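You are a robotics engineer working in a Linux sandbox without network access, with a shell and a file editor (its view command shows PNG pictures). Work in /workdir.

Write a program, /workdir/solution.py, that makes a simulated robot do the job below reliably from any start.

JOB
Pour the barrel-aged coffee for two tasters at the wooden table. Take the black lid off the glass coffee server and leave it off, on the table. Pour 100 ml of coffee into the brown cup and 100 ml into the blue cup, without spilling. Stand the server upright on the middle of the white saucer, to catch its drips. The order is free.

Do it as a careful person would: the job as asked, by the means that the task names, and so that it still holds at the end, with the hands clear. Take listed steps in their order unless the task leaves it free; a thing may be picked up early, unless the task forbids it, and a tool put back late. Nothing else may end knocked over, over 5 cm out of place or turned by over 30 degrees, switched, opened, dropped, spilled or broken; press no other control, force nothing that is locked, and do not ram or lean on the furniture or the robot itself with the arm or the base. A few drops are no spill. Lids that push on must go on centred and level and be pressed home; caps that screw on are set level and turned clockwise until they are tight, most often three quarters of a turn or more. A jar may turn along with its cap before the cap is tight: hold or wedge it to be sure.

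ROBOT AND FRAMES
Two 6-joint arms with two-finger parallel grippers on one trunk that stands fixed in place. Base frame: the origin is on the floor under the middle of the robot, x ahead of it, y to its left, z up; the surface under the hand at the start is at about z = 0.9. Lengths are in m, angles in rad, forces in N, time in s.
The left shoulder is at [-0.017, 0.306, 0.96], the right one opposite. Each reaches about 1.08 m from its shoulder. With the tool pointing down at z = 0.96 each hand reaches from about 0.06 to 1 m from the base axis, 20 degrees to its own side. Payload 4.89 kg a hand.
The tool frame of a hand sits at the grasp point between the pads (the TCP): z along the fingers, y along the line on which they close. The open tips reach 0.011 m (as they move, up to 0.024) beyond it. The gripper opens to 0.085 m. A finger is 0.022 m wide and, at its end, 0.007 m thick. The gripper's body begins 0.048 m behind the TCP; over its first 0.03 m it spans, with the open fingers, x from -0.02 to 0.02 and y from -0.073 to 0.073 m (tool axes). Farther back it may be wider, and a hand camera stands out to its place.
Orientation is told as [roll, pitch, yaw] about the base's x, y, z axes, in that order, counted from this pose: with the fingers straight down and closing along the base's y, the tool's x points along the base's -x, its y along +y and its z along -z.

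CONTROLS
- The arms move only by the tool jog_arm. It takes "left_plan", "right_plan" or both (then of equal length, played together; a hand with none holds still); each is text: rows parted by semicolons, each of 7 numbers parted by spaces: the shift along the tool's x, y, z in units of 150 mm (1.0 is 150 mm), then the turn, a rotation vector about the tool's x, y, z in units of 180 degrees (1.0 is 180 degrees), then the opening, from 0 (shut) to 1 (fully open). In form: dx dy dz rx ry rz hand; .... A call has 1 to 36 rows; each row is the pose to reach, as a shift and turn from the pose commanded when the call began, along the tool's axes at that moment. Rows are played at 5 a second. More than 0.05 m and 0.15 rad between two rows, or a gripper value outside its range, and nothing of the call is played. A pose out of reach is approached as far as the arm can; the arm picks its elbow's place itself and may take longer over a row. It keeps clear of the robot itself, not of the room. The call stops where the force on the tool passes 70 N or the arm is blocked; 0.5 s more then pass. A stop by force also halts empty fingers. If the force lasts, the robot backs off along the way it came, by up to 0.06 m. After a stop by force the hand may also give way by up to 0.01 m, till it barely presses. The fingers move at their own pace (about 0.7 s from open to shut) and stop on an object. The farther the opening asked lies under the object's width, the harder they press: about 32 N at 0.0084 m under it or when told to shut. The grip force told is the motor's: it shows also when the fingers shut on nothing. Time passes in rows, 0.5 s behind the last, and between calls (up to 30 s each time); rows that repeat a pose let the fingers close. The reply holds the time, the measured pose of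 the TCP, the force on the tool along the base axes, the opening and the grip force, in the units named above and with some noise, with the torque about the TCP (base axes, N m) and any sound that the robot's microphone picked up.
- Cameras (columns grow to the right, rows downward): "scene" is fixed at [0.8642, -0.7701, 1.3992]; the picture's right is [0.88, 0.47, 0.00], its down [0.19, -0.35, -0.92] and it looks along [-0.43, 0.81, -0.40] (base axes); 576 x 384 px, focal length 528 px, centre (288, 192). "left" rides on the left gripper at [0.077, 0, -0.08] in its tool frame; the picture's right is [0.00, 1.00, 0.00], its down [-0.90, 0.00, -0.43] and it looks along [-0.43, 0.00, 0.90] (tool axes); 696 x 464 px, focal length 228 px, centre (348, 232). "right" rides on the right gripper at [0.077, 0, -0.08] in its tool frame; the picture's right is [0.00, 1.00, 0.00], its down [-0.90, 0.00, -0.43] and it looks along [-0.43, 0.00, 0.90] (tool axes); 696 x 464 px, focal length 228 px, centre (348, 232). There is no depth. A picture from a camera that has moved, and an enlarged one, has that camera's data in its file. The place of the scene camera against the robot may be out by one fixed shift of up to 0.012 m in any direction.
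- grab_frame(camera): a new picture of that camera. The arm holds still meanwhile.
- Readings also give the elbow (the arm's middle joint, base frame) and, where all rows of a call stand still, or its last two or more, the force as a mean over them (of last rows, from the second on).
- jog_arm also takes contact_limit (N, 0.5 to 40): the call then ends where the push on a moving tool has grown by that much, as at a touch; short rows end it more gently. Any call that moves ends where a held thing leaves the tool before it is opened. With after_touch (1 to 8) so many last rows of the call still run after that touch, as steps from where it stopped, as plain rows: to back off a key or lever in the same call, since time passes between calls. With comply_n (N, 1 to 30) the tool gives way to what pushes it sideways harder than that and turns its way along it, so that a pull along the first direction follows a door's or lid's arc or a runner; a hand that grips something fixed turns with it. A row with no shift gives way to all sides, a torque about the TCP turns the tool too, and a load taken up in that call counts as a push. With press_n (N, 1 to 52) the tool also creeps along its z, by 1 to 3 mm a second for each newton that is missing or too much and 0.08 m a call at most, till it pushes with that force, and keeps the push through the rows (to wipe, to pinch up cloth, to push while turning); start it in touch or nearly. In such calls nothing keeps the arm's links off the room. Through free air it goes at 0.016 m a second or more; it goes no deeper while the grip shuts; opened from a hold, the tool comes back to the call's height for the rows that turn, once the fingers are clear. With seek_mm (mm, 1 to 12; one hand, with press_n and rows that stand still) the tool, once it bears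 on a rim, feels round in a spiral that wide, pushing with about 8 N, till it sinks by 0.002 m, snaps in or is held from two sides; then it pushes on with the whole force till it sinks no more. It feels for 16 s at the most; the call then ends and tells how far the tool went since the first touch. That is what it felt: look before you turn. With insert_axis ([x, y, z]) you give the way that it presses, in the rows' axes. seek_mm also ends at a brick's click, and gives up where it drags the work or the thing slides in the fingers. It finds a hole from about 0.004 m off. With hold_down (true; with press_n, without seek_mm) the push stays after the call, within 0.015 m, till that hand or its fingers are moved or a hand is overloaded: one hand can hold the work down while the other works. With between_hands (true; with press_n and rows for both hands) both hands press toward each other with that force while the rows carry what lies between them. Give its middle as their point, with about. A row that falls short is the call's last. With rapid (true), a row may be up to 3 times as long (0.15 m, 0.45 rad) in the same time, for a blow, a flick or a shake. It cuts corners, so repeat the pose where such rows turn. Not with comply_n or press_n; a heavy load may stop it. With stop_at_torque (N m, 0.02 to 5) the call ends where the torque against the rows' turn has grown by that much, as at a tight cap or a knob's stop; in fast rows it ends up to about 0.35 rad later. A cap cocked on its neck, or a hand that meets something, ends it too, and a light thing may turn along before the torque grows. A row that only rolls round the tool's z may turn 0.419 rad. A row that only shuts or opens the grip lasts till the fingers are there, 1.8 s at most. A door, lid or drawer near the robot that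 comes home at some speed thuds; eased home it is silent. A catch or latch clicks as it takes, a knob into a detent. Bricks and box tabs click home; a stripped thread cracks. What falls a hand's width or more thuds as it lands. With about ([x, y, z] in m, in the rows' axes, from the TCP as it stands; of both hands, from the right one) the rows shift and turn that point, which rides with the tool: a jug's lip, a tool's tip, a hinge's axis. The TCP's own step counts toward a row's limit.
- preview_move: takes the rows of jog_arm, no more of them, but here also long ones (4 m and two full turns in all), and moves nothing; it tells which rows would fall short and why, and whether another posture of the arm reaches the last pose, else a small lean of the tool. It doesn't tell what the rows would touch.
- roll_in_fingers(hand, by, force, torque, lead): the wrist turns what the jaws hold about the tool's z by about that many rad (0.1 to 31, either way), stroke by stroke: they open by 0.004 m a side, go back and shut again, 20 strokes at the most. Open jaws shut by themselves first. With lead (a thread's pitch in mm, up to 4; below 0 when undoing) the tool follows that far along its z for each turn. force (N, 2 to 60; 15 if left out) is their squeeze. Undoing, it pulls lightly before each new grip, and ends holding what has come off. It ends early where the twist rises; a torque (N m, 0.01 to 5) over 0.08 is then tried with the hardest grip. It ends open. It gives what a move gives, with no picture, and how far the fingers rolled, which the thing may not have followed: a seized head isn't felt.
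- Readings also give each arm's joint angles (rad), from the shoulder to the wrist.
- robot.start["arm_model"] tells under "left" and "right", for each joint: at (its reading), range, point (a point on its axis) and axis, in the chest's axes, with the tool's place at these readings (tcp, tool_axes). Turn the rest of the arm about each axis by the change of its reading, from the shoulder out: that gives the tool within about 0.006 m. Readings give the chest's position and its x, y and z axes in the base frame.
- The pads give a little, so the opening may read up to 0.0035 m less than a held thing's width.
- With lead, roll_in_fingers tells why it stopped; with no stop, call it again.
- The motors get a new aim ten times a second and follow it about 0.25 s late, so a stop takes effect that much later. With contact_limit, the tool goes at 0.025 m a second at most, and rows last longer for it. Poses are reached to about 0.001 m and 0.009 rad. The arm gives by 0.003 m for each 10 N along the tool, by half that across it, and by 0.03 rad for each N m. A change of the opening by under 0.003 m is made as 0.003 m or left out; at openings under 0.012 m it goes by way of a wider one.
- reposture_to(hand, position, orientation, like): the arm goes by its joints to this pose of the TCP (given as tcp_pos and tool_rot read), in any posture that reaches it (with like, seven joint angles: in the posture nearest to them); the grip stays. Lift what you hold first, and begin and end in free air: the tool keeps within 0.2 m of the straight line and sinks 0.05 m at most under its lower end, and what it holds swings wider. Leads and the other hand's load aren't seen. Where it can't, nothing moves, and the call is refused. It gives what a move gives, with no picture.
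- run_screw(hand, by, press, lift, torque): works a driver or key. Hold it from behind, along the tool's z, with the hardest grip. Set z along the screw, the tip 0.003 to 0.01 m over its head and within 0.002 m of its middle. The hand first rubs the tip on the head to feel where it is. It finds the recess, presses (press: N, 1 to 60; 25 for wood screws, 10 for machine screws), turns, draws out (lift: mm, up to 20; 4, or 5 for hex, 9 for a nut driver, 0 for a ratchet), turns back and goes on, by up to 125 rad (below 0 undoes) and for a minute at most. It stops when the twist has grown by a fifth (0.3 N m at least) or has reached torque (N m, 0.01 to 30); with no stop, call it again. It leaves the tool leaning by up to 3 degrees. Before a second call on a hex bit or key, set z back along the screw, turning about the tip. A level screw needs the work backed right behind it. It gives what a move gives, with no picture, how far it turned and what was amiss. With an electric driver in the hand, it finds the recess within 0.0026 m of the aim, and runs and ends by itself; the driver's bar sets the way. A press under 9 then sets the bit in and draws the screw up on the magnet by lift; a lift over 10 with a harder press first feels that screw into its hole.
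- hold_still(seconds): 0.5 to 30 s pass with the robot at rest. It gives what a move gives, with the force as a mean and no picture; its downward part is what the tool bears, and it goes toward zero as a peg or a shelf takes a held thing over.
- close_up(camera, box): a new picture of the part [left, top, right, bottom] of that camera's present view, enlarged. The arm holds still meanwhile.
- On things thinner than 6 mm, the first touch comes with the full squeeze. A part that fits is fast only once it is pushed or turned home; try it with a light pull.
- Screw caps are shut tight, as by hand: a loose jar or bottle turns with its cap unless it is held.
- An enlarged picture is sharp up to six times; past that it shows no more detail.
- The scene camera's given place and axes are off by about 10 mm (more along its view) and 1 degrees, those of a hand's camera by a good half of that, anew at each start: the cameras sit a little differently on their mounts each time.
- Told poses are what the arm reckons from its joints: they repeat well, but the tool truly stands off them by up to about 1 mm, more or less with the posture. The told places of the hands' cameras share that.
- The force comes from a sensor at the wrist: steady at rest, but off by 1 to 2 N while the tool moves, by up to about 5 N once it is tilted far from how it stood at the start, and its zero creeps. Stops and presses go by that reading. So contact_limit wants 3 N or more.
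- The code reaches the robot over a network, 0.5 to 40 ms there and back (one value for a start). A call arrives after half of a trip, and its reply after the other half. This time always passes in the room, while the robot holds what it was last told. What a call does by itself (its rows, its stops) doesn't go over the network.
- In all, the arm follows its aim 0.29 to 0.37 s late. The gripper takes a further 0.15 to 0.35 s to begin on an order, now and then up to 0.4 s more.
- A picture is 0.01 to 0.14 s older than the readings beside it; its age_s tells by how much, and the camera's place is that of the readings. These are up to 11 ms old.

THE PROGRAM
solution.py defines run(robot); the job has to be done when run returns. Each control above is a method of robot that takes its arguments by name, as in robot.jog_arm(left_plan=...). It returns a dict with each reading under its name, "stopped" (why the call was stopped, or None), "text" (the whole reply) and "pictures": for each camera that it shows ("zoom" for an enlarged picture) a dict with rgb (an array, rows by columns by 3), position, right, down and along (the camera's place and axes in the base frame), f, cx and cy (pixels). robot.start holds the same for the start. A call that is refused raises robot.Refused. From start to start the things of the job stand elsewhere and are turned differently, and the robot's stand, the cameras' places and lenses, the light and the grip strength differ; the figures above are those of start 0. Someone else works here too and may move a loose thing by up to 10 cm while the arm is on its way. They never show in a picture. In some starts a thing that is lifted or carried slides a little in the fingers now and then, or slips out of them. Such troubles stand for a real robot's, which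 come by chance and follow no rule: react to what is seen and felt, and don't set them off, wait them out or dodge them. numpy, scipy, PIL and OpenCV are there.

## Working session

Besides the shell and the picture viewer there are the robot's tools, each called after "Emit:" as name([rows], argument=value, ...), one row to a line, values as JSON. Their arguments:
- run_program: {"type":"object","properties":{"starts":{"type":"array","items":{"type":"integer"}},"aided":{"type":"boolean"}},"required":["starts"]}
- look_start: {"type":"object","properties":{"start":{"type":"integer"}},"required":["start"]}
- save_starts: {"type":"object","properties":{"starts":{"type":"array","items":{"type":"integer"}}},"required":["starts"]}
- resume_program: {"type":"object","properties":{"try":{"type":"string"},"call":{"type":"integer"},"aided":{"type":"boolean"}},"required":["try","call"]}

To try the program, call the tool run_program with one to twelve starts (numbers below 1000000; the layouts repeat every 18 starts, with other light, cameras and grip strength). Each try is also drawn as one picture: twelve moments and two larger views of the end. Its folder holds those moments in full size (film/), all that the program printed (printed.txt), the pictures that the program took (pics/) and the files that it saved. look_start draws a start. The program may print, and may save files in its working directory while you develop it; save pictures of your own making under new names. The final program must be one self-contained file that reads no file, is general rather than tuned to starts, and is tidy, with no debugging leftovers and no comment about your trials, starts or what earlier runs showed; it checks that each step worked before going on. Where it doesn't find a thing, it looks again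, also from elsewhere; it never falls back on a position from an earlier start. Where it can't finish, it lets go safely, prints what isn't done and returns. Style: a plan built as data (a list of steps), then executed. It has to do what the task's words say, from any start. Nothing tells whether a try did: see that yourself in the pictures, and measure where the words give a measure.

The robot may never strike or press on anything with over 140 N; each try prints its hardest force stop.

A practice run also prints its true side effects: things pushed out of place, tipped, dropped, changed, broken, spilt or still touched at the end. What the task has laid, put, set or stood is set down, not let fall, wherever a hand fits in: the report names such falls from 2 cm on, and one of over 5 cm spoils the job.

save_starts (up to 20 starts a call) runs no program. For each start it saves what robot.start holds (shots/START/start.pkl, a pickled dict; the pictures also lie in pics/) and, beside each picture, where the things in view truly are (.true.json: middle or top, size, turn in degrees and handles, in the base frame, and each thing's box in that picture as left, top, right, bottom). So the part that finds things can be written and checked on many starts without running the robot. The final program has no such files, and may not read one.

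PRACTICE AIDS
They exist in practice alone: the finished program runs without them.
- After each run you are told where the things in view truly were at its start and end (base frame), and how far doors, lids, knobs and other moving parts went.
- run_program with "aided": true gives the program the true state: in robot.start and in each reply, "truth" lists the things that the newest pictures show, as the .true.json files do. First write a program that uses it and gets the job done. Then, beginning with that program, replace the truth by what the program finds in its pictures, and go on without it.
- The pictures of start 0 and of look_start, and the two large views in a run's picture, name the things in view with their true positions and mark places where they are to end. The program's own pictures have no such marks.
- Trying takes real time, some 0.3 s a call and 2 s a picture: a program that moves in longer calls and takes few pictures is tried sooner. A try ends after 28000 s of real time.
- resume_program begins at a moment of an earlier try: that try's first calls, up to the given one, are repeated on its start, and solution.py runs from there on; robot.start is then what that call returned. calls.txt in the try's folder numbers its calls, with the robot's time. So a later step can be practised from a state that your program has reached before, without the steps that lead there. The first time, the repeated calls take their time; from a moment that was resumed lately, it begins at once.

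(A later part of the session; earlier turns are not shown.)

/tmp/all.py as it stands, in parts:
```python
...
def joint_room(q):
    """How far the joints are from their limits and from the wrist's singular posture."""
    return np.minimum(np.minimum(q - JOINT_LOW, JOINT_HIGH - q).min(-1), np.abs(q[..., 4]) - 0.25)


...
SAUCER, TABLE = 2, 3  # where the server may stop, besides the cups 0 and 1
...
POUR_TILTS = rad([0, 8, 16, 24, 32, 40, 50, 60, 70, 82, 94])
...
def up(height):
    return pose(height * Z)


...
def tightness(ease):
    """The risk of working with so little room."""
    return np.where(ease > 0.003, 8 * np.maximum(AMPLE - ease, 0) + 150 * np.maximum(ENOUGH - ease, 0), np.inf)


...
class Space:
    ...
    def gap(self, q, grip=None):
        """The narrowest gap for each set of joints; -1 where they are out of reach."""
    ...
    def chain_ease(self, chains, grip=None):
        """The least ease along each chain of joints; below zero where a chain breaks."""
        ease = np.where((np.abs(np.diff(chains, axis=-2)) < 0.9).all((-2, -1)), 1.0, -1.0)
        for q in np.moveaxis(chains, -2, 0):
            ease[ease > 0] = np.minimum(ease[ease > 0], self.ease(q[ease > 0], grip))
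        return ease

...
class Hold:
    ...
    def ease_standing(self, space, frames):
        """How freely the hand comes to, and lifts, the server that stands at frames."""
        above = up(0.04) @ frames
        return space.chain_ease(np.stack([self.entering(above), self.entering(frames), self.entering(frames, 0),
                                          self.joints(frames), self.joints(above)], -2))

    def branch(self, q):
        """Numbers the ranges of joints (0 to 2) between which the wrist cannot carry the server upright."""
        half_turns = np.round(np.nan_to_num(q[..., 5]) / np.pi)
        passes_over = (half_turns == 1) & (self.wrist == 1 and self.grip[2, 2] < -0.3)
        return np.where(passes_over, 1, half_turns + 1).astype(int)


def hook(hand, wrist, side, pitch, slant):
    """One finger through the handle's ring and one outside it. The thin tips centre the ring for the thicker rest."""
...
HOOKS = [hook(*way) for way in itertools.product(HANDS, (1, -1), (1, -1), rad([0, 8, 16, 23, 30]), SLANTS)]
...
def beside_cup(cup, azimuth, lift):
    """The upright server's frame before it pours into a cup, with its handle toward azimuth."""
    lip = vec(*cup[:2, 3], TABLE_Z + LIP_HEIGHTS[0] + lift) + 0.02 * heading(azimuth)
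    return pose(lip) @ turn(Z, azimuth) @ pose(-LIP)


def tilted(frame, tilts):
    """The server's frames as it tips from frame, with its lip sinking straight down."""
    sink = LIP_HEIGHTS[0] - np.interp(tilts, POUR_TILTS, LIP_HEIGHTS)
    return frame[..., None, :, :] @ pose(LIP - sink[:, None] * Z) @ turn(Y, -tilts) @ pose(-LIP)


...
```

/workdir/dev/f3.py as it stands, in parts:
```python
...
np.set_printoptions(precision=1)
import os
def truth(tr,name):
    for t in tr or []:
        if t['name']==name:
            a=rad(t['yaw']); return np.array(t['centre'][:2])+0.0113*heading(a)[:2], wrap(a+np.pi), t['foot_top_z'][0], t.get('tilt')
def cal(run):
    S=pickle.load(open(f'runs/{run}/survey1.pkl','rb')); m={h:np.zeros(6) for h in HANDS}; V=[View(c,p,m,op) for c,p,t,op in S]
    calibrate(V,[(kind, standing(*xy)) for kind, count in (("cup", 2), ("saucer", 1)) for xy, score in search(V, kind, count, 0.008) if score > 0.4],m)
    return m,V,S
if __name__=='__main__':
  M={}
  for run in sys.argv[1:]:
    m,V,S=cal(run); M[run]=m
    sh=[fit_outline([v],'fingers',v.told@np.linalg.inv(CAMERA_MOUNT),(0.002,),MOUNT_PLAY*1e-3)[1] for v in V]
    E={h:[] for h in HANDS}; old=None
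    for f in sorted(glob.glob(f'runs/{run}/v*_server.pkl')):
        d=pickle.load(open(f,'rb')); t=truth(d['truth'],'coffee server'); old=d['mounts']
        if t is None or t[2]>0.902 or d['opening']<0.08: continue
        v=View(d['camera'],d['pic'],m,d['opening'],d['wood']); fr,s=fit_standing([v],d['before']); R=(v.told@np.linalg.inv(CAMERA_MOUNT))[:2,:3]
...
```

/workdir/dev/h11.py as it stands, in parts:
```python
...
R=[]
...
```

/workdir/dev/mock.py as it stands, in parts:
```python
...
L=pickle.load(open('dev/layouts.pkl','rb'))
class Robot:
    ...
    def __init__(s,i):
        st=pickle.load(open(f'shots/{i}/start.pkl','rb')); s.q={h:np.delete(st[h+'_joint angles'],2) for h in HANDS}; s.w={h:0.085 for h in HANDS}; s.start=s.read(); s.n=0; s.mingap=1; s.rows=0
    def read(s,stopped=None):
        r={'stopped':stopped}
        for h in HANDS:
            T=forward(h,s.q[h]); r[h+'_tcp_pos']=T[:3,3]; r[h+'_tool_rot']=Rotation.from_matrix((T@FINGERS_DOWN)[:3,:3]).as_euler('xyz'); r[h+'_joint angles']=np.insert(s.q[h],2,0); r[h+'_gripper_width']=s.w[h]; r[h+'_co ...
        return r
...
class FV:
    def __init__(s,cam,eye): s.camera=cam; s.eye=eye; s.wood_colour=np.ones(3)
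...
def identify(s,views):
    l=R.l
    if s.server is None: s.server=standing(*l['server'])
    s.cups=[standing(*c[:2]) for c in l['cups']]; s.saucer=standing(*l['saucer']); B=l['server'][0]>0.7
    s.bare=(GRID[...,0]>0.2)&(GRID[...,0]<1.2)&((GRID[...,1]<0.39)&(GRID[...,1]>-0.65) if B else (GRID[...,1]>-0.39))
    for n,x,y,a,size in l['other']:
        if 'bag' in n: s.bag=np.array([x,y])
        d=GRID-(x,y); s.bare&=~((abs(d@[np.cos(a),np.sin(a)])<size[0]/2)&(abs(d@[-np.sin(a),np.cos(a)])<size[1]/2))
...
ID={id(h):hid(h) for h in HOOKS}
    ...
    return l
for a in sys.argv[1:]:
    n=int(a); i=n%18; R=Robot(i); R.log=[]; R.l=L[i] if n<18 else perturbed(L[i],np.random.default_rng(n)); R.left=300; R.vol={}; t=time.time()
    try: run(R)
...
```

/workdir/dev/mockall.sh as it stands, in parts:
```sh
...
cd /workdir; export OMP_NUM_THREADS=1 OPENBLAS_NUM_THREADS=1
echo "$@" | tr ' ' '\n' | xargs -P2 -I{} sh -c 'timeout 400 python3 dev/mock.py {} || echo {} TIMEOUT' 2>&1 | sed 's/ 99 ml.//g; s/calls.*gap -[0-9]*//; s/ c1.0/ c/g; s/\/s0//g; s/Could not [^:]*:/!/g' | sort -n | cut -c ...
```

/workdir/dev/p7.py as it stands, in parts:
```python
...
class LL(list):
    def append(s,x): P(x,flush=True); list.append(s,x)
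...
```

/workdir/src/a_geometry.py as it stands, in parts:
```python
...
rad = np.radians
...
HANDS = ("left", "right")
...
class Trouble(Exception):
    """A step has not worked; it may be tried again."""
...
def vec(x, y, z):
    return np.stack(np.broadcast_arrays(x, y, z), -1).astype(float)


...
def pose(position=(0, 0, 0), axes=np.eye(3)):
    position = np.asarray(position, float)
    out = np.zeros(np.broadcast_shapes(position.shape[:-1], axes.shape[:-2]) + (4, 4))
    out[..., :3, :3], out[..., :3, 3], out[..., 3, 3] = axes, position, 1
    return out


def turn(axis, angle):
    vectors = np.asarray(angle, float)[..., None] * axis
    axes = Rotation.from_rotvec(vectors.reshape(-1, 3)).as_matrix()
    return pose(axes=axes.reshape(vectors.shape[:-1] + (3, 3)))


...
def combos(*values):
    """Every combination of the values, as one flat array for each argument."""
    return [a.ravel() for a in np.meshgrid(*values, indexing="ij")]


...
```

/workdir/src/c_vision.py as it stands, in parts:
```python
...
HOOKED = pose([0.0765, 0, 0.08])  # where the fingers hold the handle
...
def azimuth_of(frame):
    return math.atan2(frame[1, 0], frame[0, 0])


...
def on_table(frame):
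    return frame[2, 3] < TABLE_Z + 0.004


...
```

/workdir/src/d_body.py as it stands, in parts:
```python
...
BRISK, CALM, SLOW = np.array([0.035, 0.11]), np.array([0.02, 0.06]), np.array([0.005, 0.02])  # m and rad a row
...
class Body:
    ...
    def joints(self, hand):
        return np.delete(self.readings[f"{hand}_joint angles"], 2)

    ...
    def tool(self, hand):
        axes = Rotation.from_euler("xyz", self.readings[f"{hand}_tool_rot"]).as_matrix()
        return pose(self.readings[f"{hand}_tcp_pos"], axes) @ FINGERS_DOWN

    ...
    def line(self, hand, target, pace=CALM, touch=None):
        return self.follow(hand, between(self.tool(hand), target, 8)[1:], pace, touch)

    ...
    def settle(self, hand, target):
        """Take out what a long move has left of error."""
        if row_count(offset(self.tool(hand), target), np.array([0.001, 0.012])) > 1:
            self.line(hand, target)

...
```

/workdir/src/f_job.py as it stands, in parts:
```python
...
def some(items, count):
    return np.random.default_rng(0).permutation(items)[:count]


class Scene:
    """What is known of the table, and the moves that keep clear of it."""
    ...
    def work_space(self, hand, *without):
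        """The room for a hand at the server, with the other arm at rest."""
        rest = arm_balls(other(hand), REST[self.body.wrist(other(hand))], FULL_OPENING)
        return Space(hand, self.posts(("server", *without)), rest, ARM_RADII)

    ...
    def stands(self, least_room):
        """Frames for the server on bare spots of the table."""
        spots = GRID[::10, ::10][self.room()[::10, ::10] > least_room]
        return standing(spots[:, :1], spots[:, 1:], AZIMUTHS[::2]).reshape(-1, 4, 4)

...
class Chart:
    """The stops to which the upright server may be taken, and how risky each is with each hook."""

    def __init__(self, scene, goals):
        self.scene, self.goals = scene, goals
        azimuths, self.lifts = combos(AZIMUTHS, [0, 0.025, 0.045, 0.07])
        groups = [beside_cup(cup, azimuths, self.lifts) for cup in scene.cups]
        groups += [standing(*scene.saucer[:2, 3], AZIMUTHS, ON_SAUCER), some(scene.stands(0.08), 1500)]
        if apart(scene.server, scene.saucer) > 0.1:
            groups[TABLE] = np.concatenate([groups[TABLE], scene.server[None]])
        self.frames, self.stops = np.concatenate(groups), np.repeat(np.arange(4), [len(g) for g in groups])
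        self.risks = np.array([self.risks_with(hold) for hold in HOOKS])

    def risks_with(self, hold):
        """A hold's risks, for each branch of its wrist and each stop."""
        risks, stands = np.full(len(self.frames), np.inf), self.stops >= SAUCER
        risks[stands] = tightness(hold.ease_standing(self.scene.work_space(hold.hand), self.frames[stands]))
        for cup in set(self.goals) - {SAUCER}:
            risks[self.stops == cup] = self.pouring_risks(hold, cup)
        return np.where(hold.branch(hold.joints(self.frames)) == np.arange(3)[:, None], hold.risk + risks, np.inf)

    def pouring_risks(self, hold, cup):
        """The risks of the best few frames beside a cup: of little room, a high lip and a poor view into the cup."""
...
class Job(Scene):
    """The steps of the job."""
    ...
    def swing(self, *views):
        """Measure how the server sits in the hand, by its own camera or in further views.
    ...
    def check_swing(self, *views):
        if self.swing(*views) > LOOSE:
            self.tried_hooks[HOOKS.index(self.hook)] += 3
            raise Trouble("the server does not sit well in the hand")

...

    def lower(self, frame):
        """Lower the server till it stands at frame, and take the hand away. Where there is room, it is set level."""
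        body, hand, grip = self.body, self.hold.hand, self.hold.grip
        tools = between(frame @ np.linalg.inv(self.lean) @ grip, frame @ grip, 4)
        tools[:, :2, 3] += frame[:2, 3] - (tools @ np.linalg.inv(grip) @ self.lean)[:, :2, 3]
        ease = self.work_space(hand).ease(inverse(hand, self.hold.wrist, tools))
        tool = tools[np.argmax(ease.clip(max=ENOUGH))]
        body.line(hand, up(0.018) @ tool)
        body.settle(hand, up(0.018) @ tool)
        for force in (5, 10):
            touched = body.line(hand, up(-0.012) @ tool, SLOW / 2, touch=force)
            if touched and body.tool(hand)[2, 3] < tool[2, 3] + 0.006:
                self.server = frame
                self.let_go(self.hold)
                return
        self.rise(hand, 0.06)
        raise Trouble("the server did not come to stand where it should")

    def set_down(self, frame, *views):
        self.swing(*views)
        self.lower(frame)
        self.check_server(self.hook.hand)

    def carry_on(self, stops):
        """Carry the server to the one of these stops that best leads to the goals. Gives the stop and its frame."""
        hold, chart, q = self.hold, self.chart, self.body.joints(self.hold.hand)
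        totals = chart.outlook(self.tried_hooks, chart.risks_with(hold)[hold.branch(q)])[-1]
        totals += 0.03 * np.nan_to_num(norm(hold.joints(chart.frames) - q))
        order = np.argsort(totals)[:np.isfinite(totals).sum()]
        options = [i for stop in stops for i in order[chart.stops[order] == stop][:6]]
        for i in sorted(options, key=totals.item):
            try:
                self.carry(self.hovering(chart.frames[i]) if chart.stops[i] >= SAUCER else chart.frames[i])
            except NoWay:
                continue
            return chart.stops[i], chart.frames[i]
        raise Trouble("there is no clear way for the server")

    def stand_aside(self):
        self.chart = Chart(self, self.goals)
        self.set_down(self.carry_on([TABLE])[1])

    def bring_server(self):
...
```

```bash
cd /workdir && export OMP_NUM_THREADS=1 OPENBLAS_NUM_THREADS=1 && cat > dev/z5.py <<'E'
import sys
args=sys.argv[1:]; sys.argv=sys.argv[:1]
exec(open('dev/mock.py').read())
P=builtins.print
i=int(args[0]); R=Robot(i); R.log=[]; R.l=L[i]; j=Job(R); j.identify([])
P(L[i])
for d in [(0,0),(0.01,0),(-0.01,0),(0,0.01),(0,-0.01)][:int(args[1])]:
    j.identify([]); j.bag=j.bag+d
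    c=Chart(j,[0,1,SAUCER])
    P('bag',j.bag)
    for stop in (0,1,2):
        r=c.risks[:,:,c.stops==stop]; best=r.min((1,2)); o=np.argsort(best)[:9]
        out=[]
        for k in o:
            if np.isfinite(best[k]):
                b,f=np.unravel_index(np.argmin(r[k]),r[k].shape); fr=c.frames[c.stops==stop][f]
                out.append('%s b%d %.2f (az %.0f z%.0f)'%(ID[id(HOOKS[k])],b,best[k],np.degrees(azimuth_of(fr)),fr[2,3]*1000-991))
        P(stop,'; '.join(out))
E
python3 dev/z5.py 11 5
```

```text
{'cups': [(np.float64(1.012648976575757), np.float64(-0.052456493672563595), np.float64(2.5307274153917776)), (np.float64(1.0427611533848196), np.float64(-0.2135194830601049), np.float64(3.3335788713091694))], 'other': [('kitchen scale', np.float64(0.56), np.float64(0.23), np.float64(-1.5707963267948966), [0.17, 0.22, 0.018]), ('teaspoon', np.float64(0.57), np.float64(-0.23), np.float64(-0.10471975511965978), [0.14, 0.029, 0.014]), ('coffee bag', np.float64(0.892), np.float64(-0.287), np.float64(-1.9024088846738192), [0.107, 0.075, 0.184])], 'server': (np.float64(0.8970226922006942), np.float64(0.15630502865948057), np.float64(-0.48869219055841207)), 'saucer': array([0.4 , 0.02])}
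bag [ 0.89 -0.29]
0 L+1/-1/p8/s12 b2 0.38 (az 70 z0); L+1/-1/p8/s0 b2 0.54 (az 70 z0); L+1/-1/p8/s18 b2 0.56 (az 70 z0); R+1/+1/p16/s12 b1 1.00 (az -90 z70); L+1/-1/p0/s12 b2 1.01 (az 70 z25); R+1/+1/p8/s18 b2 1.05 (az -90 z70); R+1/+1/p16/s18 b1 1.06 (az -90 z70); R+1/+1/p23/s18 b1 1.13 (az -80 z70); L+1/-1/p8/s24 b2 1.15 (az 70 z0)
1 R-1/+1/p0/s6 b1 0.69 (az -80 z70); R-1/+1/p8/s0 b1 0.75 (az -90 z70); R+1/+1/p0/s18 b2 0.92 (az -80 z45); R+1/+1/p8/s18 b2 0.95 (az -80 z70); R+1/+1/p16/s18 b1 1.02 (az -70 z70); R+1/+1/p0/s12 b2 1.20 (az -80 z70); R+1/+1/p8/s24 b2 1.30 (az -80 z25); R+1/+1/p0/s24 b2 1.35 (az -80 z25); R+1/+1/p16/s24 b1 1.47 (az -70 z45)
2 L+1/+1/p16/s6 b1 0.04 (az 90 z-81); L+1/-1/p16/s6 b1 0.04 (az -60 z-81); L-1/+1/p16/s6 b1 0.04 (az -150 z-81); R+1/+1/p16/s6 b1 0.04 (az 70 z-81); R+1/-1/p16/s6 b1 0.04 (az -140 z-81); R-1/+1/p16/s6 b1 0.04 (az -50 z-81); R-1/-1/p16/s6 b1 0.04 (az 130 z-81); L-1/-1/p16/s6 b1 0.04 (az 40 z-81); R-1/+1/p16/s0 b1 0.08 (az -70 z-81)
bag [ 0.9  -0.29]
0 L+1/-1/p8/s12 b2 0.38 (az 70 z0); L+1/-1/p8/s0 b2 0.54 (az 70 z0); L+1/-1/p8/s18 b2 0.56 (az 70 z0); R+1/+1/p16/s12 b1 0.94 (az -90 z70); L+1/-1/p0/s12 b2 1.01 (az 70 z25); R+1/+1/p16/s18 b1 1.04 (az -80 z70); R+1/+1/p8/s18 b2 1.05 (az -90 z70); R+1/+1/p23/s18 b1 1.13 (az -70 z70); L+1/-1/p8/s24 b2 1.15 (az 70 z0)
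1 R-1/+1/p0/s6 b1 0.69 (az -80 z70); R-1/+1/p8/s0 b1 0.77 (az -90 z70); R+1/+1/p8/s12 b2 0.82 (az -80 z70); R+1/+1/p8/s18 b2 0.85 (az -80 z45); R+1/+1/p0/s18 b2 0.92 (az -80 z45); R+1/+1/p16/s18 b1 0.97 (az -70 z70); R+1/+1/p0/s12 b2 1.17 (az -80 z70); R+1/+1/p8/s24 b2 1.33 (az -80 z25); R+1/+1/p0/s24 b2 1.35 (az -80 z25)
2 L+1/+1/p16/s6 b1 0.04 (az 90 z-81); L+1/-1/p16/s6 b1 0.04 (az -60 z-81); L-1/+1/p16/s6 b1 0.04 (az -150 z-81); R+1/+1/p16/s6 b1 0.04 (az 70 z-81); R+1/-1/p16/s6 b1 0.04 (az -140 z-81); R-1/+1/p16/s6 b1 0.04 (az -50 z-81); R-1/-1/p16/s6 b1 0.04 (az 130 z-81); L-1/-1/p16/s6 b1 0.04 (az 40 z-81); R-1/+1/p16/s0 b1 0.08 (az -70 z-81)
bag [ 0.88 -0.29]
0 L+1/-1/p8/s12 b2 0.38 (az 70 z0); L+1/-1/p8/s0 b2 0.54 (az 70 z0); L+1/-1/p8/s18 b2 0.56 (az 70 z0); L+1/-1/p0/s12 b2 1.01 (az 70 z25); R+1/+1/p8/s18 b2 1.05 (az -90 z70); R+1/+1/p16/s18 b1 1.06 (az -90 z70); R+1/+1/p23/s18 b1 1.13 (az -80 z70); L+1/-1/p8/s24 b2 1.15 (az 70 z0); L+1/-1/p0/s18 b2 1.16 (az 70 z25)
1 R-1/+1/p0/s6 b1 0.69 (az -80 z70); R-1/+1/p8/s0 b1 0.75 (az -90 z70); R+1/+1/p8/s18 b2 0.96 (az -80 z70); R+1/+1/p16/s18 b1 1.07 (az -70 z70); R+1/+1/p0/s18 b2 1.07 (az -80 z70); R+1/+1/p8/s24 b2 1.35 (az -80 z45); R+1/+1/p0/s24 b2 1.35 (az -80 z25); R-1/+1/p8/s6 b1 1.40 (az -90 z70); R+1/+1/p16/s24 b1 1.47 (az -70 z45)
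2 L+1/+1/p16/s6 b1 0.04 (az 90 z-81); L+1/-1/p16/s6 b1 0.04 (az -60 z-81); L-1/+1/p16/s6 b1 0.04 (az -150 z-81); R+1/+1/p16/s6 b1 0.04 (az 70 z-81); R+1/-1/p16/s6 b1 0.04 (az -140 z-81); R-1/+1/p16/s6 b1 0.04 (az -50 z-81); R-1/-1/p16/s6 b1 0.04 (az 130 z-81); L-1/-1/p16/s6 b1 0.04 (az 40 z-81); R-1/+1/p16/s0 b1 0.08 (az -70 z-81)
bag [ 0.89 -0.28]
0 L+1/-1/p8/s12 b2 0.38 (az 70 z0); L+1/-1/p8/s0 b2 0.54 (az 70 z0); L+1/-1/p8/s18 b2 0.56 (az 70 z0); L+1/-1/p0/s12 b2 1.01 (az 70 z25); R+1/+1/p8/s18 b2 1.05 (az -90 z70); R+1/+1/p16/s18 b1 1.06 (az -90 z70); R+1/+1/p23/s18 b1 1.13 (az -80 z70); L+1/-1/p8/s24 b2 1.15 (az 70 z0); L+1/-1/p0/s18 b2 1.16 (az 70 z25)
1 R-1/+1/p0/s0 b1 0.60 (az -80 z45); R-1/+1/p0/s6 b1 0.66 (az -80 z70); R-1/+1/p8/s0 b1 0.75 (az -90 z70); R+1/+1/p8/s18 b2 0.90 (az -80 z45); R+1/+1/p0/s18 b2 0.92 (az -80 z45); R+1/+1/p16/s18 b1 1.03 (az -70 z70); R-1/+1/p8/s6 b1 1.10 (az -90 z70); R+1/+1/p0/s12 b2 1.17 (az -80 z70); R+1/+1/p8/s24 b2 1.30 (az -80 z25)
2 L+1/+1/p16/s6 b1 0.04 (az 90 z-81); L+1/-1/p16/s6 b1 0.04 (az -60 z-81); L-1/+1/p16/s6 b1 0.04 (az -150 z-81); R+1/+1/p16/s6 b1 0.04 (az 70 z-81); R+1/-1/p16/s6 b1 0.04 (az -140 z-81); R-1/+1/p16/s6 b1 0.04 (az -50 z-81); R-1/-1/p16/s6 b1 0.04 (az 130 z-81); L-1/-1/p16/s6 b1 0.04 (az 40 z-81); R-1/+1/p16/s0 b1 0.08 (az -70 z-81)
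bag [ 0.89 -0.3 ]
0 L+1/-1/p8/s12 b2 0.38 (az 70 z0); L+1/-1/p8/s0 b2 0.54 (az 70 z0); L+1/-1/p8/s18 b2 0.56 (az 70 z0); R-1/+1/p0/s6 b1 0.87 (az -100 z45); R+1/+1/p0/s6 b2 0.87 (az -110 z25); R+1/+1/p16/s12 b1 0.94 (az -90 z70); L+1/-1/p0/s12 b2 1.01 (az 70 z25); R+1/+1/p8/s18 b2 1.05 (az -90 z70); R+1/+1/p16/s18 b1 1.06 (az -90 z70)
1 R+1/+1/p0/s18 b2 0.92 (az -80 z45); R-1/+1/p0/s6 b1 0.94 (az -80 z70); R+1/+1/p8/s18 b2 0.95 (az -80 z70); R+1/+1/p16/s18 b1 1.01 (az -70 z70); R-1/+1/p8/s0 b1 1.13 (az -90 z70); R+1/+1/p8/s24 b2 1.33 (az -80 z25); R+1/+1/p0/s24 b2 1.35 (az -80 z25); R+1/+1/p0/s12 b2 1.36 (az -90 z70); R+1/+1/p16/s24 b1 1.47 (az -70 z45)
2 L+1/+1/p16/s6 b1 0.04 (az 90 z-81); L+1/-1/p16/s6 b1 0.04 (az -60 z-81); L-1/+1/p16/s6 b1 0.04 (az -150 z-81); R+1/+1/p16/s6 b1 0.04 (az 70 z-81); R+1/-1/p16/s6 b1 0.04 (az -140 z-81); R-1/+1/p16/s6 b1 0.04 (az -50 z-81); R-1/-1/p16/s6 b1 0.04 (az 130 z-81); L-1/-1/p16/s6 b1 0.04 (az 40 z-81); R-1/+1/p16/s0 b1 0.08 (az -70 z-81)
```

```bash
cd /workdir && cp -r src dev/src_v2 && cat dev/ed.py && python3 - <<'E'
p='src/f_job.py'; s=open(p).read()
def sub(a,b):
    global s
    assert s.count(a)==1,(s.count(a),a); s=s.replace(a,b)
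sub('''    def __init__(self, scene, goals):
        self.scene, self.goals = scene, goals
''','''    def __init__(self, scene, goals, least_room=0.08):
        self.scene, self.goals = scene, goals
''')
sub("some(scene.stands(0.08), 1500)]","some(scene.stands(least_room), 1500)]")
sub('''            risks[self.stops == cup] = self.pouring_risks(hold, cup)
''','''            risks[self.stops == cup] = self.pouring_risks(hold, cup) + hold.risk  # a pour takes long: it counts twice
''')
sub('''    def lower(self, frame):
        """Lower the server till it stands at frame, and take the hand away. Where there is room, it is set level."""
''','''    def lower(self, frame, sag=0.0):
        """Lower the server till it stands at frame, and take the hand away. Where there is room, it is set level.

        It may hang lower than is known by up to sag."""
''')
sub('''        body.line(hand, up(0.018) @ tool)
        body.settle(hand, up(0.018) @ tool)
        for force in (5, 10):
            touched = body.line(hand, up(-0.012) @ tool, SLOW / 2, touch=force)
            if touched and body.tool(hand)[2, 3] < tool[2, 3] + 0.006:
''','''        body.line(hand, up(0.018 + sag) @ tool)
        body.settle(hand, up(0.018 + sag) @ tool)
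        for force, leeway in ((5, 0.006), (10, 0.006 + sag)):
            touched = body.line(hand, up(-0.012) @ tool, SLOW / 2, touch=force)
            if touched and body.tool(hand)[2, 3] < tool[2, 3] + leeway:
''')
sub('''        self.swing(*views)
        self.lower(frame)
''','''        seen = np.isfinite(self.swing(*views))
        if not seen and not on_table(frame):
            raise Trouble("the server is not seen in the hand")
        self.lower(frame, 0.0 if seen else 0.02)
''')
sub('''    def carry_on(self, stops):
''','''    def carry_on(self, stops, risk_of_way=0.03):
''')
sub("totals += 0.03 * np.nan_to_num","totals += risk_of_way * np.nan_to_num")
sub('''        self.chart = Chart(self, self.goals)
        self.set_down(self.carry_on([TABLE])[1])
''','''        """Stand the server on a wide spot near by, since it may swing further on its way."""
        self.chart = Chart(self, self.goals, least_room=0.11)
        self.set_down(self.carry_on([TABLE], risk_of_way=0.5)[1])
''')
open(p,'w').write(s)
p='dev/mock.py'; s=open(p).read()
sub("for a in sys.argv[1:]:\n","""import os
NOISE=int(os.environ.get('NOISE',0)); RNG=np.random.default_rng(NOISE)
if NOISE:
    _id=Scene.identify
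    def identify2(s,v):
        _id(s,v); s.bag=s.bag+RNG.normal(size=2)*0.006; s.cups=[pose(vec(*RNG.normal(size=2)*0.0015,0))@c for c in s.cups]
    Scene.identify=identify2
    def fit_held(v,f):
        j=R.job; z=(np.linalg.inv(HOOKED)@j.hook.grip)[:3,2]; fresh=j.hold is j.hook
        yaw=-np.sign(z[1])*rad((6 if fresh and j.hook.untwist[0,1]**2+j.hook.untwist[1,2]**2>1e-4 else 0)+RNG.normal(0.8,1.0))
        return f@HOOKED@pose(RNG.normal(size=3)*0.001)@turn(Z,yaw)@np.linalg.inv(HOOKED),1.0
_ca2=Job.carry
def ca2(s,f):
    try: _ca2(s,f)
    except NoWay: R.log.append('NOWAY(%.2f,%.2f,%.0f)'%(*f[:2,3],np.degrees(azimuth_of(f)))); raise
Job.carry=ca2
for a in sys.argv[1:]:
""")
open(p,'w').write(s)
E
./build.sh; python3 dev/lint.py; export OMP_NUM_THREADS=1 OPENBLAS_NUM_THREADS=1; seq 0 7 | xargs -P2 -I{} sh -c 'NOISE={} timeout 280 python3 dev/mock.py 11' 2>&1 | sed 's/ 99 ml.//g; s/calls.*gap -[0-9]*//; s/ c1.0/ c/g; s/Could not [^:]*:/!/g' | cut -c1-400
```

```text
def sub(f,*pairs):
    s=open(f).read()
    for a,b in zip(pairs[::2],pairs[1::2]):
        assert a in s,(f,a); s=s.replace(a,b)
    open(f,'w').write(s)
def cut(f,a,b,new):
    s=open(f).read(); i=s.index(a); j=s.index(b,i); open(f,'w').write(s[:i]+new+s[j:])
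1607 solution.py
unused def run
11 35s  pinch left L-1/-1/p16/s6 (0.46,-0.13,20) R+1/+1/p16/s18 HIGH70 c w1.0 HIGH70 c w1.0 s0.7 (0.40,0.02,30) Done.
11 42s  pinch left R-1/+1/p8/s0 HIGH70 c w1.0 (0.70,-0.17,-40) R+1/+1/p16/s12 HIGH70 c w1.0 s0.7 (0.40,0.02,50) Done.
11 49s  pinch left R-1/+1/p8/s6 (0.70,-0.09,-40) R+1/+1/p16/s18 HIGH70 c w1.0 HIGH45 c w1.0 s0.7 (0.40,0.02,30) Done.
11 73s  pinch left R-1/-1/p8/s6 (0.42,-0.17,120) R+1/+1/p16/s18 HIGH70 c w1.0 HIGH70 c ! there is no room to pour. (0.30,-0.13,40) R+1/+1/p16/s12 HIGH70 c w1.0 s0.7 (0.40,0.02,40) Done.
11 46s  pinch left R-1/+1/p8/s0 HIGH70 c w1.0 (0.70,-0.17,-40) R+1/+1/p16/s12 HIGH70 c w1.0 s0.7 (0.40,0.02,40) Done.
11 66s  pinch left L-1/-1/p16/s6 (0.46,-0.13,20) R+1/+1/p16/s18 HIGH70 c w1.0 HIGH70 c w1.0 s0.7 (0.40,0.02,40) Done.
11 53s  pinch left R-1/+1/p8/s6 (0.70,-0.09,-40) R-1/+1/p8/s6 NOWAY(1.04,-0.28,-90) (0.70,-0.05,-40) R-1/+1/p8/s6 (0.70,-0.09,-40) R+1/+1/p16/s18 HIGH70 c w1.0 HIGH45 c w1.0 s0.7 (0.40,0.02,30) Done.
11 42s  pinch left R-1/+1/p8/s0 (0.66,-0.09,-40) R+1/+1/p16/s18 HIGH70 c w1.0 HIGH70 c w1.0 s0.7 (0.40,0.02,40) Done.
```

```bash
cd /workdir && export OMP_NUM_THREADS=1 OPENBLAS_NUM_THREADS=1 && cat > dev/z6.py <<'E'
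import sys
args=sys.argv[1:]; sys.argv=sys.argv[:1]
exec(open('dev/mock.py').read())
P=builtins.print
i=int(args[0]); R=Robot(i); R.log=[]; R.l=L[i]; j=Job(R); j.identify([])
c=Chart(j,[0,1,SAUCER])
for stop in (0,1):
    r=c.risks[:,:,c.stops==stop]; best=r.min(2); o=np.dstack(np.unravel_index(np.argsort(best.ravel())[:12],best.shape))[0]
    for k,b in o:
        f=np.argmin(r[k,b]); fr=c.frames[c.stops==stop][f]; h=HOOKS[k]
        q=h.joints(tilted(fr,POUR_TILTS)); sp=j.work_space(h.hand,stop)
        st=c.risks[k,b,c.stops==TABLE]
        P(stop,'%s b%d %.2f (az %.0f z%.0f)'%(ID[id(h)],b,best[k,b],np.degrees(azimuth_of(fr)),fr[2,3]*1000-991),'hook %.2f'%h.risk,'gap %.0f room %.2f'%(sp.gap(q,h.grip).min()*1000,joint_room(q).min()),'stand min %.2f n %d'%(st.min(),np.isfinite(st).sum()), 'q0',q[0],'q9',q[-1])
E
python3 dev/z6.py 11
```

```text
0 L+1/-1/p8/s12 b2 0.54 (az 70 z0) hook 0.16 gap 25 room 0.14 stand min inf n 0 q0 [0.09 1.26 0.49 3.14 1.14 2.89] q9 [0.32 1.27 0.36 3.03 1.73 1.32]
0 L+1/-1/p8/s0 b2 0.60 (az 70 z0) hook 0.06 gap 24 room 0.09 stand min inf n 0 q0 [0.15 1.26 0.53 3.22 1.4  2.94] q9 [0.31 1.4  0.22 3.23 1.67 1.33]
0 L+1/-1/p8/s18 b2 0.94 (az 70 z0) hook 0.38 gap 25 room 0.18 stand min inf n 0 q0 [0.07 1.29 0.43 3.06 1.01 2.85] q9 [0.33 1.24 0.34 2.89 1.76 1.33]
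0 R+1/+1/p16/s12 b1 1.18 (az -90 z70) hook 0.18 gap 7 room 0.10 stand min 0.23 n 172 q0 [0.07 0.86 1.   3.12 1.48 2.93] q9 [0.34 1.24 0.26 2.91 2.23 1.38]
0 L+1/-1/p0/s6 b2 1.19 (az 80 z25) hook 0.02 gap 10 room 0.06 stand min inf n 0 q0 [0.23 1.27 0.55 3.41 1.73 2.97] q9 [0.31 1.42 0.16 3.25 1.68 1.31]
0 L+1/-1/p0/s12 b2 1.19 (az 70 z25) hook 0.18 gap 21 room 0.08 stand min inf n 0 q0 [0.09 1.36 0.32 3.21 1.1  2.95] q9 [0.28 1.21 0.4  2.97 1.56 1.32]
0 L+1/-1/p0/s0 b2 1.27 (az 70 z25) hook 0.08 gap 14 room 0.06 stand min inf n 0 q0 [0.15 1.34 0.4  3.3  1.37 2.97] q9 [0.27 1.31 0.31 3.2  1.49 1.33]
0 R+1/+1/p0/s0 b2 1.39 (az -110 z45) hook 0.08 gap 6 room 0.06 stand min inf n 0 q0 [0.25 1.05 0.93 3.55 2.17 2.97] q9 [0.36 1.3  0.29 3.16 2.28 1.33]
0 R+1/+1/p8/s18 b2 1.43 (az -90 z70) hook 0.38 gap 8 room 0.11 stand min inf n 0 q0 [0.02 0.9  1.01 3.29 1.31 2.92] q9 [0.31 1.08 0.48 2.83 2.08 1.43]
0 R+1/+1/p16/s18 b1 1.46 (az -90 z70) hook 0.40 gap 24 room 0.12 stand min 0.43 n 173 q0 [0.03 0.86 1.   3.09 1.35 2.89] q9 [0.34 1.23 0.22 2.73 2.25 1.43]
0 L+1/-1/p0/s18 b2 1.56 (az 70 z25) hook 0.40 gap 11 room 0.08 stand min inf n 0 q0 [0.06 1.42 0.18 3.11 0.97 2.94] q9 [0.29 1.19 0.37 2.82 1.59 1.32]
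0 R+1/+1/p23/s18 b1 1.63 (az -80 z70) hook 0.50 gap 21 room 0.14 stand min 0.50 n 283 q0 [-0.    0.91  0.81  2.81  1.2   2.77] q9 [0.33 1.23 0.24 2.82 2.19 1.35]
1 R-1/+1/p0/s6 b1 0.71 (az -80 z70) hook 0.02 gap 9 room 0.27 stand min inf n 0 q0 [-0.12  1.02  0.41 -0.12 -1.38 -0.17] q9 [-0.03  0.97  0.43 -0.06 -1.34 -1.79]
1 R-1/+1/p8/s0 b1 0.81 (az -90 z70) hook 0.06 gap 9 room 0.10 stand min 0.27 n 156 q0 [-0.1   1.01  0.34 -0.36 -1.5  -0.19] q9 [ 0.08  1.07  0.2  -0.27 -1.78 -1.82]
1 R+1/+1/p0/s18 b2 1.32 (az -80 z45) hook 0.40 gap 11 room 0.10 stand min inf n 0 q0 [-0.24  1.18  0.62  3.31  0.85  2.93] q9 [0.   0.93 0.81 3.01 1.48 1.29]
1 R+1/+1/p8/s18 b2 1.33 (az -80 z70) hook 0.38 gap 26 room 0.21 stand min inf n 0 q0 [-0.23  1.06  0.7   3.09  0.89  2.82] q9 [0.04 0.94 0.75 3.   1.66 1.3 ]
1 R+1/+1/p0/s12 b2 1.38 (az -80 z70) hook 0.18 gap 6 room 0.08 stand min inf n 0 q0 [-0.21  1.13  0.68  3.34  0.98  2.95] q9 [-0.01  0.95  0.8   3.11  1.44  1.29]
1 R+1/+1/p16/s18 b1 1.42 (az -70 z70) hook 0.40 gap 15 room 0.24 stand min 0.43 n 173 q0 [-0.24  1.19  0.34  2.63  0.78  2.61] q9 [0.04 0.97 0.73 3.05 1.61 1.25]
1 R+1/+1/p8/s24 b2 2.25 (az -80 z25) hook 0.95 gap 15 room 0.25 stand min inf n 0 q0 [-0.25  1.13  0.67  3.07  0.78  2.76] q9 [0.05 0.95 0.78 2.94 1.69 1.3 ]
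1 R+1/+1/p0/s24 b2 2.32 (az -80 z25) hook 0.97 gap 18 room 0.13 stand min inf n 0 q0 [-0.26  1.25  0.54  3.25  0.73  2.9 ] q9 [0.01 0.93 0.8  2.9  1.52 1.28]
1 R+1/+1/p16/s24 b1 2.44 (az -70 z45) hook 0.97 gap 19 room 0.13 stand min 0.99 n 174 q0 [-0.26  1.27  0.23  2.5   0.68  2.51] q9 [0.05 0.97 0.73 2.95 1.65 1.23]
1 R+1/+1/p23/s24 b1 2.80 (az -80 z70) hook 1.07 gap 10 room 0.27 stand min 1.07 n 289 q0 [-0.23  0.99  0.63  2.59  0.92  2.57] q9 [0.13 1.04 0.57 2.87 2.02 1.3 ]
1 R+1/-1/p30/s24 b0 3.77 (az 100 z70) hook 1.45 gap 9 room 0.21 stand min 1.45 n 114 q0 [ 0.31  1.12  0.31  2.36  1.95 -2.69] q9 [-0.07  1.06  0.55  2.85  0.73 -1.4 ]
1 R+1/-1/p23/s24 b0 5.74 (az 100 z70) hook 1.07 gap 22 room 0.31 stand min 1.17 n 89 q0 [ 0.33  1.11  0.41  2.57  2.01 -2.72] q9 [-0.04  0.99  0.65  2.85  0.88 -1.4 ]
```

```bash
cd /workdir && export OMP_NUM_THREADS=1 OPENBLAS_NUM_THREADS=1 && cat > dev/z7.py <<'E'
import sys
args=sys.argv[1:]; sys.argv=sys.argv[:1]
exec(open('dev/mock.py').read())
P=builtins.print
i=int(args[0]); R=Robot(i); R.log=[]; R.l=L[i]; j=Job(R); j.identify([])
stands=some(j.stands(0.08),1500)
H=[(hook(h,w,s,rad(p),rad(sl)),'%s%+d/%+d/p%d/s%d'%(h[0].upper(),w,s,p,sl)) for h in HANDS for w in (1,-1) for s in (1,-1) for p in (0,4,8,12,16,19,23) for sl in (-6,0,6,12)]
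az,lift,side=combos(rad(np.arange(0,360,5)),[0,0.025,0.045,0.07,0.095],[-0.012,0,0.012])
for stop in (0,1):
    frames=beside_cup(j.cups[stop],az,lift)@pose(side[:,None]*Y); out=[]
    for h,name in H:
        q=h.joints(tilted(frames,POUR_TILTS)); sp=j.work_space(h.hand,stop); e=sp.chain_ease(q,h.grip)
        if e.max()<0.003: continue
        es=h.ease_standing(j.work_space(h.hand),stands); bs=h.branch(h.joints(stands)); ok=set(bs[es>0.008])
        r=tightness(e)+6*lift+2*h.risk+np.where(np.isin(h.branch(q[:,0]),list(ok)),0,np.inf)
        for tag,m in (('all',np.ones(len(r),bool)),('noside',side==0)):
            f=np.argmin(np.where(m,r,np.inf))
            if np.isfinite(r[f]) and m[f]: out.append((tag,r[f],name,np.degrees(az[f]),lift[f],side[f],sp.gap(q[f],h.grip).min()*1000,joint_room(q[f]).min(),(e>0.003).sum()))
    for tag in ('all','noside'):
        for o in sorted(x for x in out if x[0]==tag)[:8]: P(stop,'%s %.2f %s az %.0f lift %.3f side %.3f gap %.0f room %.2f n %d'%o)
E
time python3 dev/z7.py 11
```

```text
0 all 0.12 R-1/-1/p8/s-6 az 115 lift 0.000 side 0.012 gap 25 room 0.29 n 29
0 all 0.15 R-1/-1/p12/s-6 az 120 lift 0.000 side 0.012 gap 25 room 0.23 n 6
0 all 0.24 R-1/-1/p8/s0 az 125 lift 0.000 side 0.012 gap 25 room 0.38 n 13
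0 all 0.26 R-1/-1/p4/s0 az 115 lift 0.000 side 0.012 gap 25 room 0.32 n 24
0 all 0.34 R-1/-1/p12/s0 az 120 lift 0.000 side 0.012 gap 25 room 0.16 n 5
0 all 0.45 R-1/-1/p8/s6 az 120 lift 0.000 side 0.012 gap 25 room 0.12 n 1
0 all 0.46 R-1/-1/p4/s6 az 120 lift 0.000 side 0.012 gap 25 room 0.14 n 3
0 all 0.47 L+1/-1/p19/s6 az 60 lift 0.000 side 0.012 gap 25 room 0.24 n 7
0 noside 0.12 R-1/-1/p8/s-6 az 125 lift 0.000 side 0.000 gap 25 room 0.35 n 29
0 noside 0.24 R-1/-1/p12/s-6 az 125 lift 0.000 side 0.000 gap 14 room 0.14 n 6
0 noside 0.24 R-1/-1/p8/s0 az 125 lift 0.000 side 0.000 gap 25 room 0.24 n 13
0 noside 0.26 R-1/-1/p4/s0 az 120 lift 0.000 side 0.000 gap 25 room 0.29 n 24
0 noside 0.59 L+1/-1/p16/s12 az 65 lift 0.000 side 0.000 gap 25 room 0.12 n 10
0 noside 1.03 R-1/-1/p12/s0 az 125 lift 0.000 side 0.000 gap 12 room 0.07 n 5
0 noside 1.14 R+1/+1/p16/s12 az 280 lift 0.095 side 0.000 gap 14 room 0.17 n 16
0 noside 1.21 R+1/+1/p19/s12 az 280 lift 0.095 side 0.000 gap 16 room 0.18 n 13
1 all 0.51 R-1/-1/p8/s-6 az 110 lift 0.070 side 0.012 gap 29 room 0.29 n 25
1 all 0.52 R-1/-1/p4/s0 az 110 lift 0.045 side 0.012 gap 26 room 0.42 n 28
1 all 0.52 R-1/-1/p8/s0 az 110 lift 0.045 side 0.012 gap 24 room 0.32 n 16
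1 all 0.57 R-1/-1/p12/s0 az 115 lift 0.045 side 0.012 gap 20 room 0.25 n 6
1 all 0.58 R-1/-1/p12/s-6 az 120 lift 0.070 side 0.012 gap 24 room 0.22 n 4
1 all 0.59 R-1/-1/p8/s6 az 115 lift 0.025 side 0.012 gap 13 room 0.18 n 3
1 all 0.61 R-1/-1/p4/s6 az 115 lift 0.025 side 0.012 gap 13 room 0.22 n 5
1 all 0.63 R-1/-1/p12/s6 az 115 lift 0.025 side 0.012 gap 13 room 0.11 n 1
1 noside 0.53 R-1/-1/p4/s0 az 110 lift 0.045 side 0.000 gap 25 room 0.30 n 28
1 noside 0.55 R-1/-1/p8/s-6 az 115 lift 0.070 side 0.000 gap 23 room 0.24 n 25
1 noside 0.56 R-1/-1/p8/s0 az 115 lift 0.045 side 0.000 gap 19 room 0.26 n 16
1 noside 0.67 R-1/-1/p12/s0 az 120 lift 0.045 side 0.000 gap 20 room 0.10 n 6
1 noside 0.77 R-1/+1/p8/s0 az 275 lift 0.045 side 0.000 gap 7 room 0.10 n 5
1 noside 0.78 R-1/+1/p8/s-6 az 265 lift 0.095 side 0.000 gap 15 room 0.15 n 8
1 noside 1.13 R+1/+1/p16/s12 az 285 lift 0.095 side 0.000 gap 15 room 0.29 n 11
1 noside 1.30 R+1/+1/p19/s12 az 290 lift 0.095 side 0.000 gap 8 room 0.28 n 6
real	0m21.390s
user	0m21.067s
sys	0m0.247s
```

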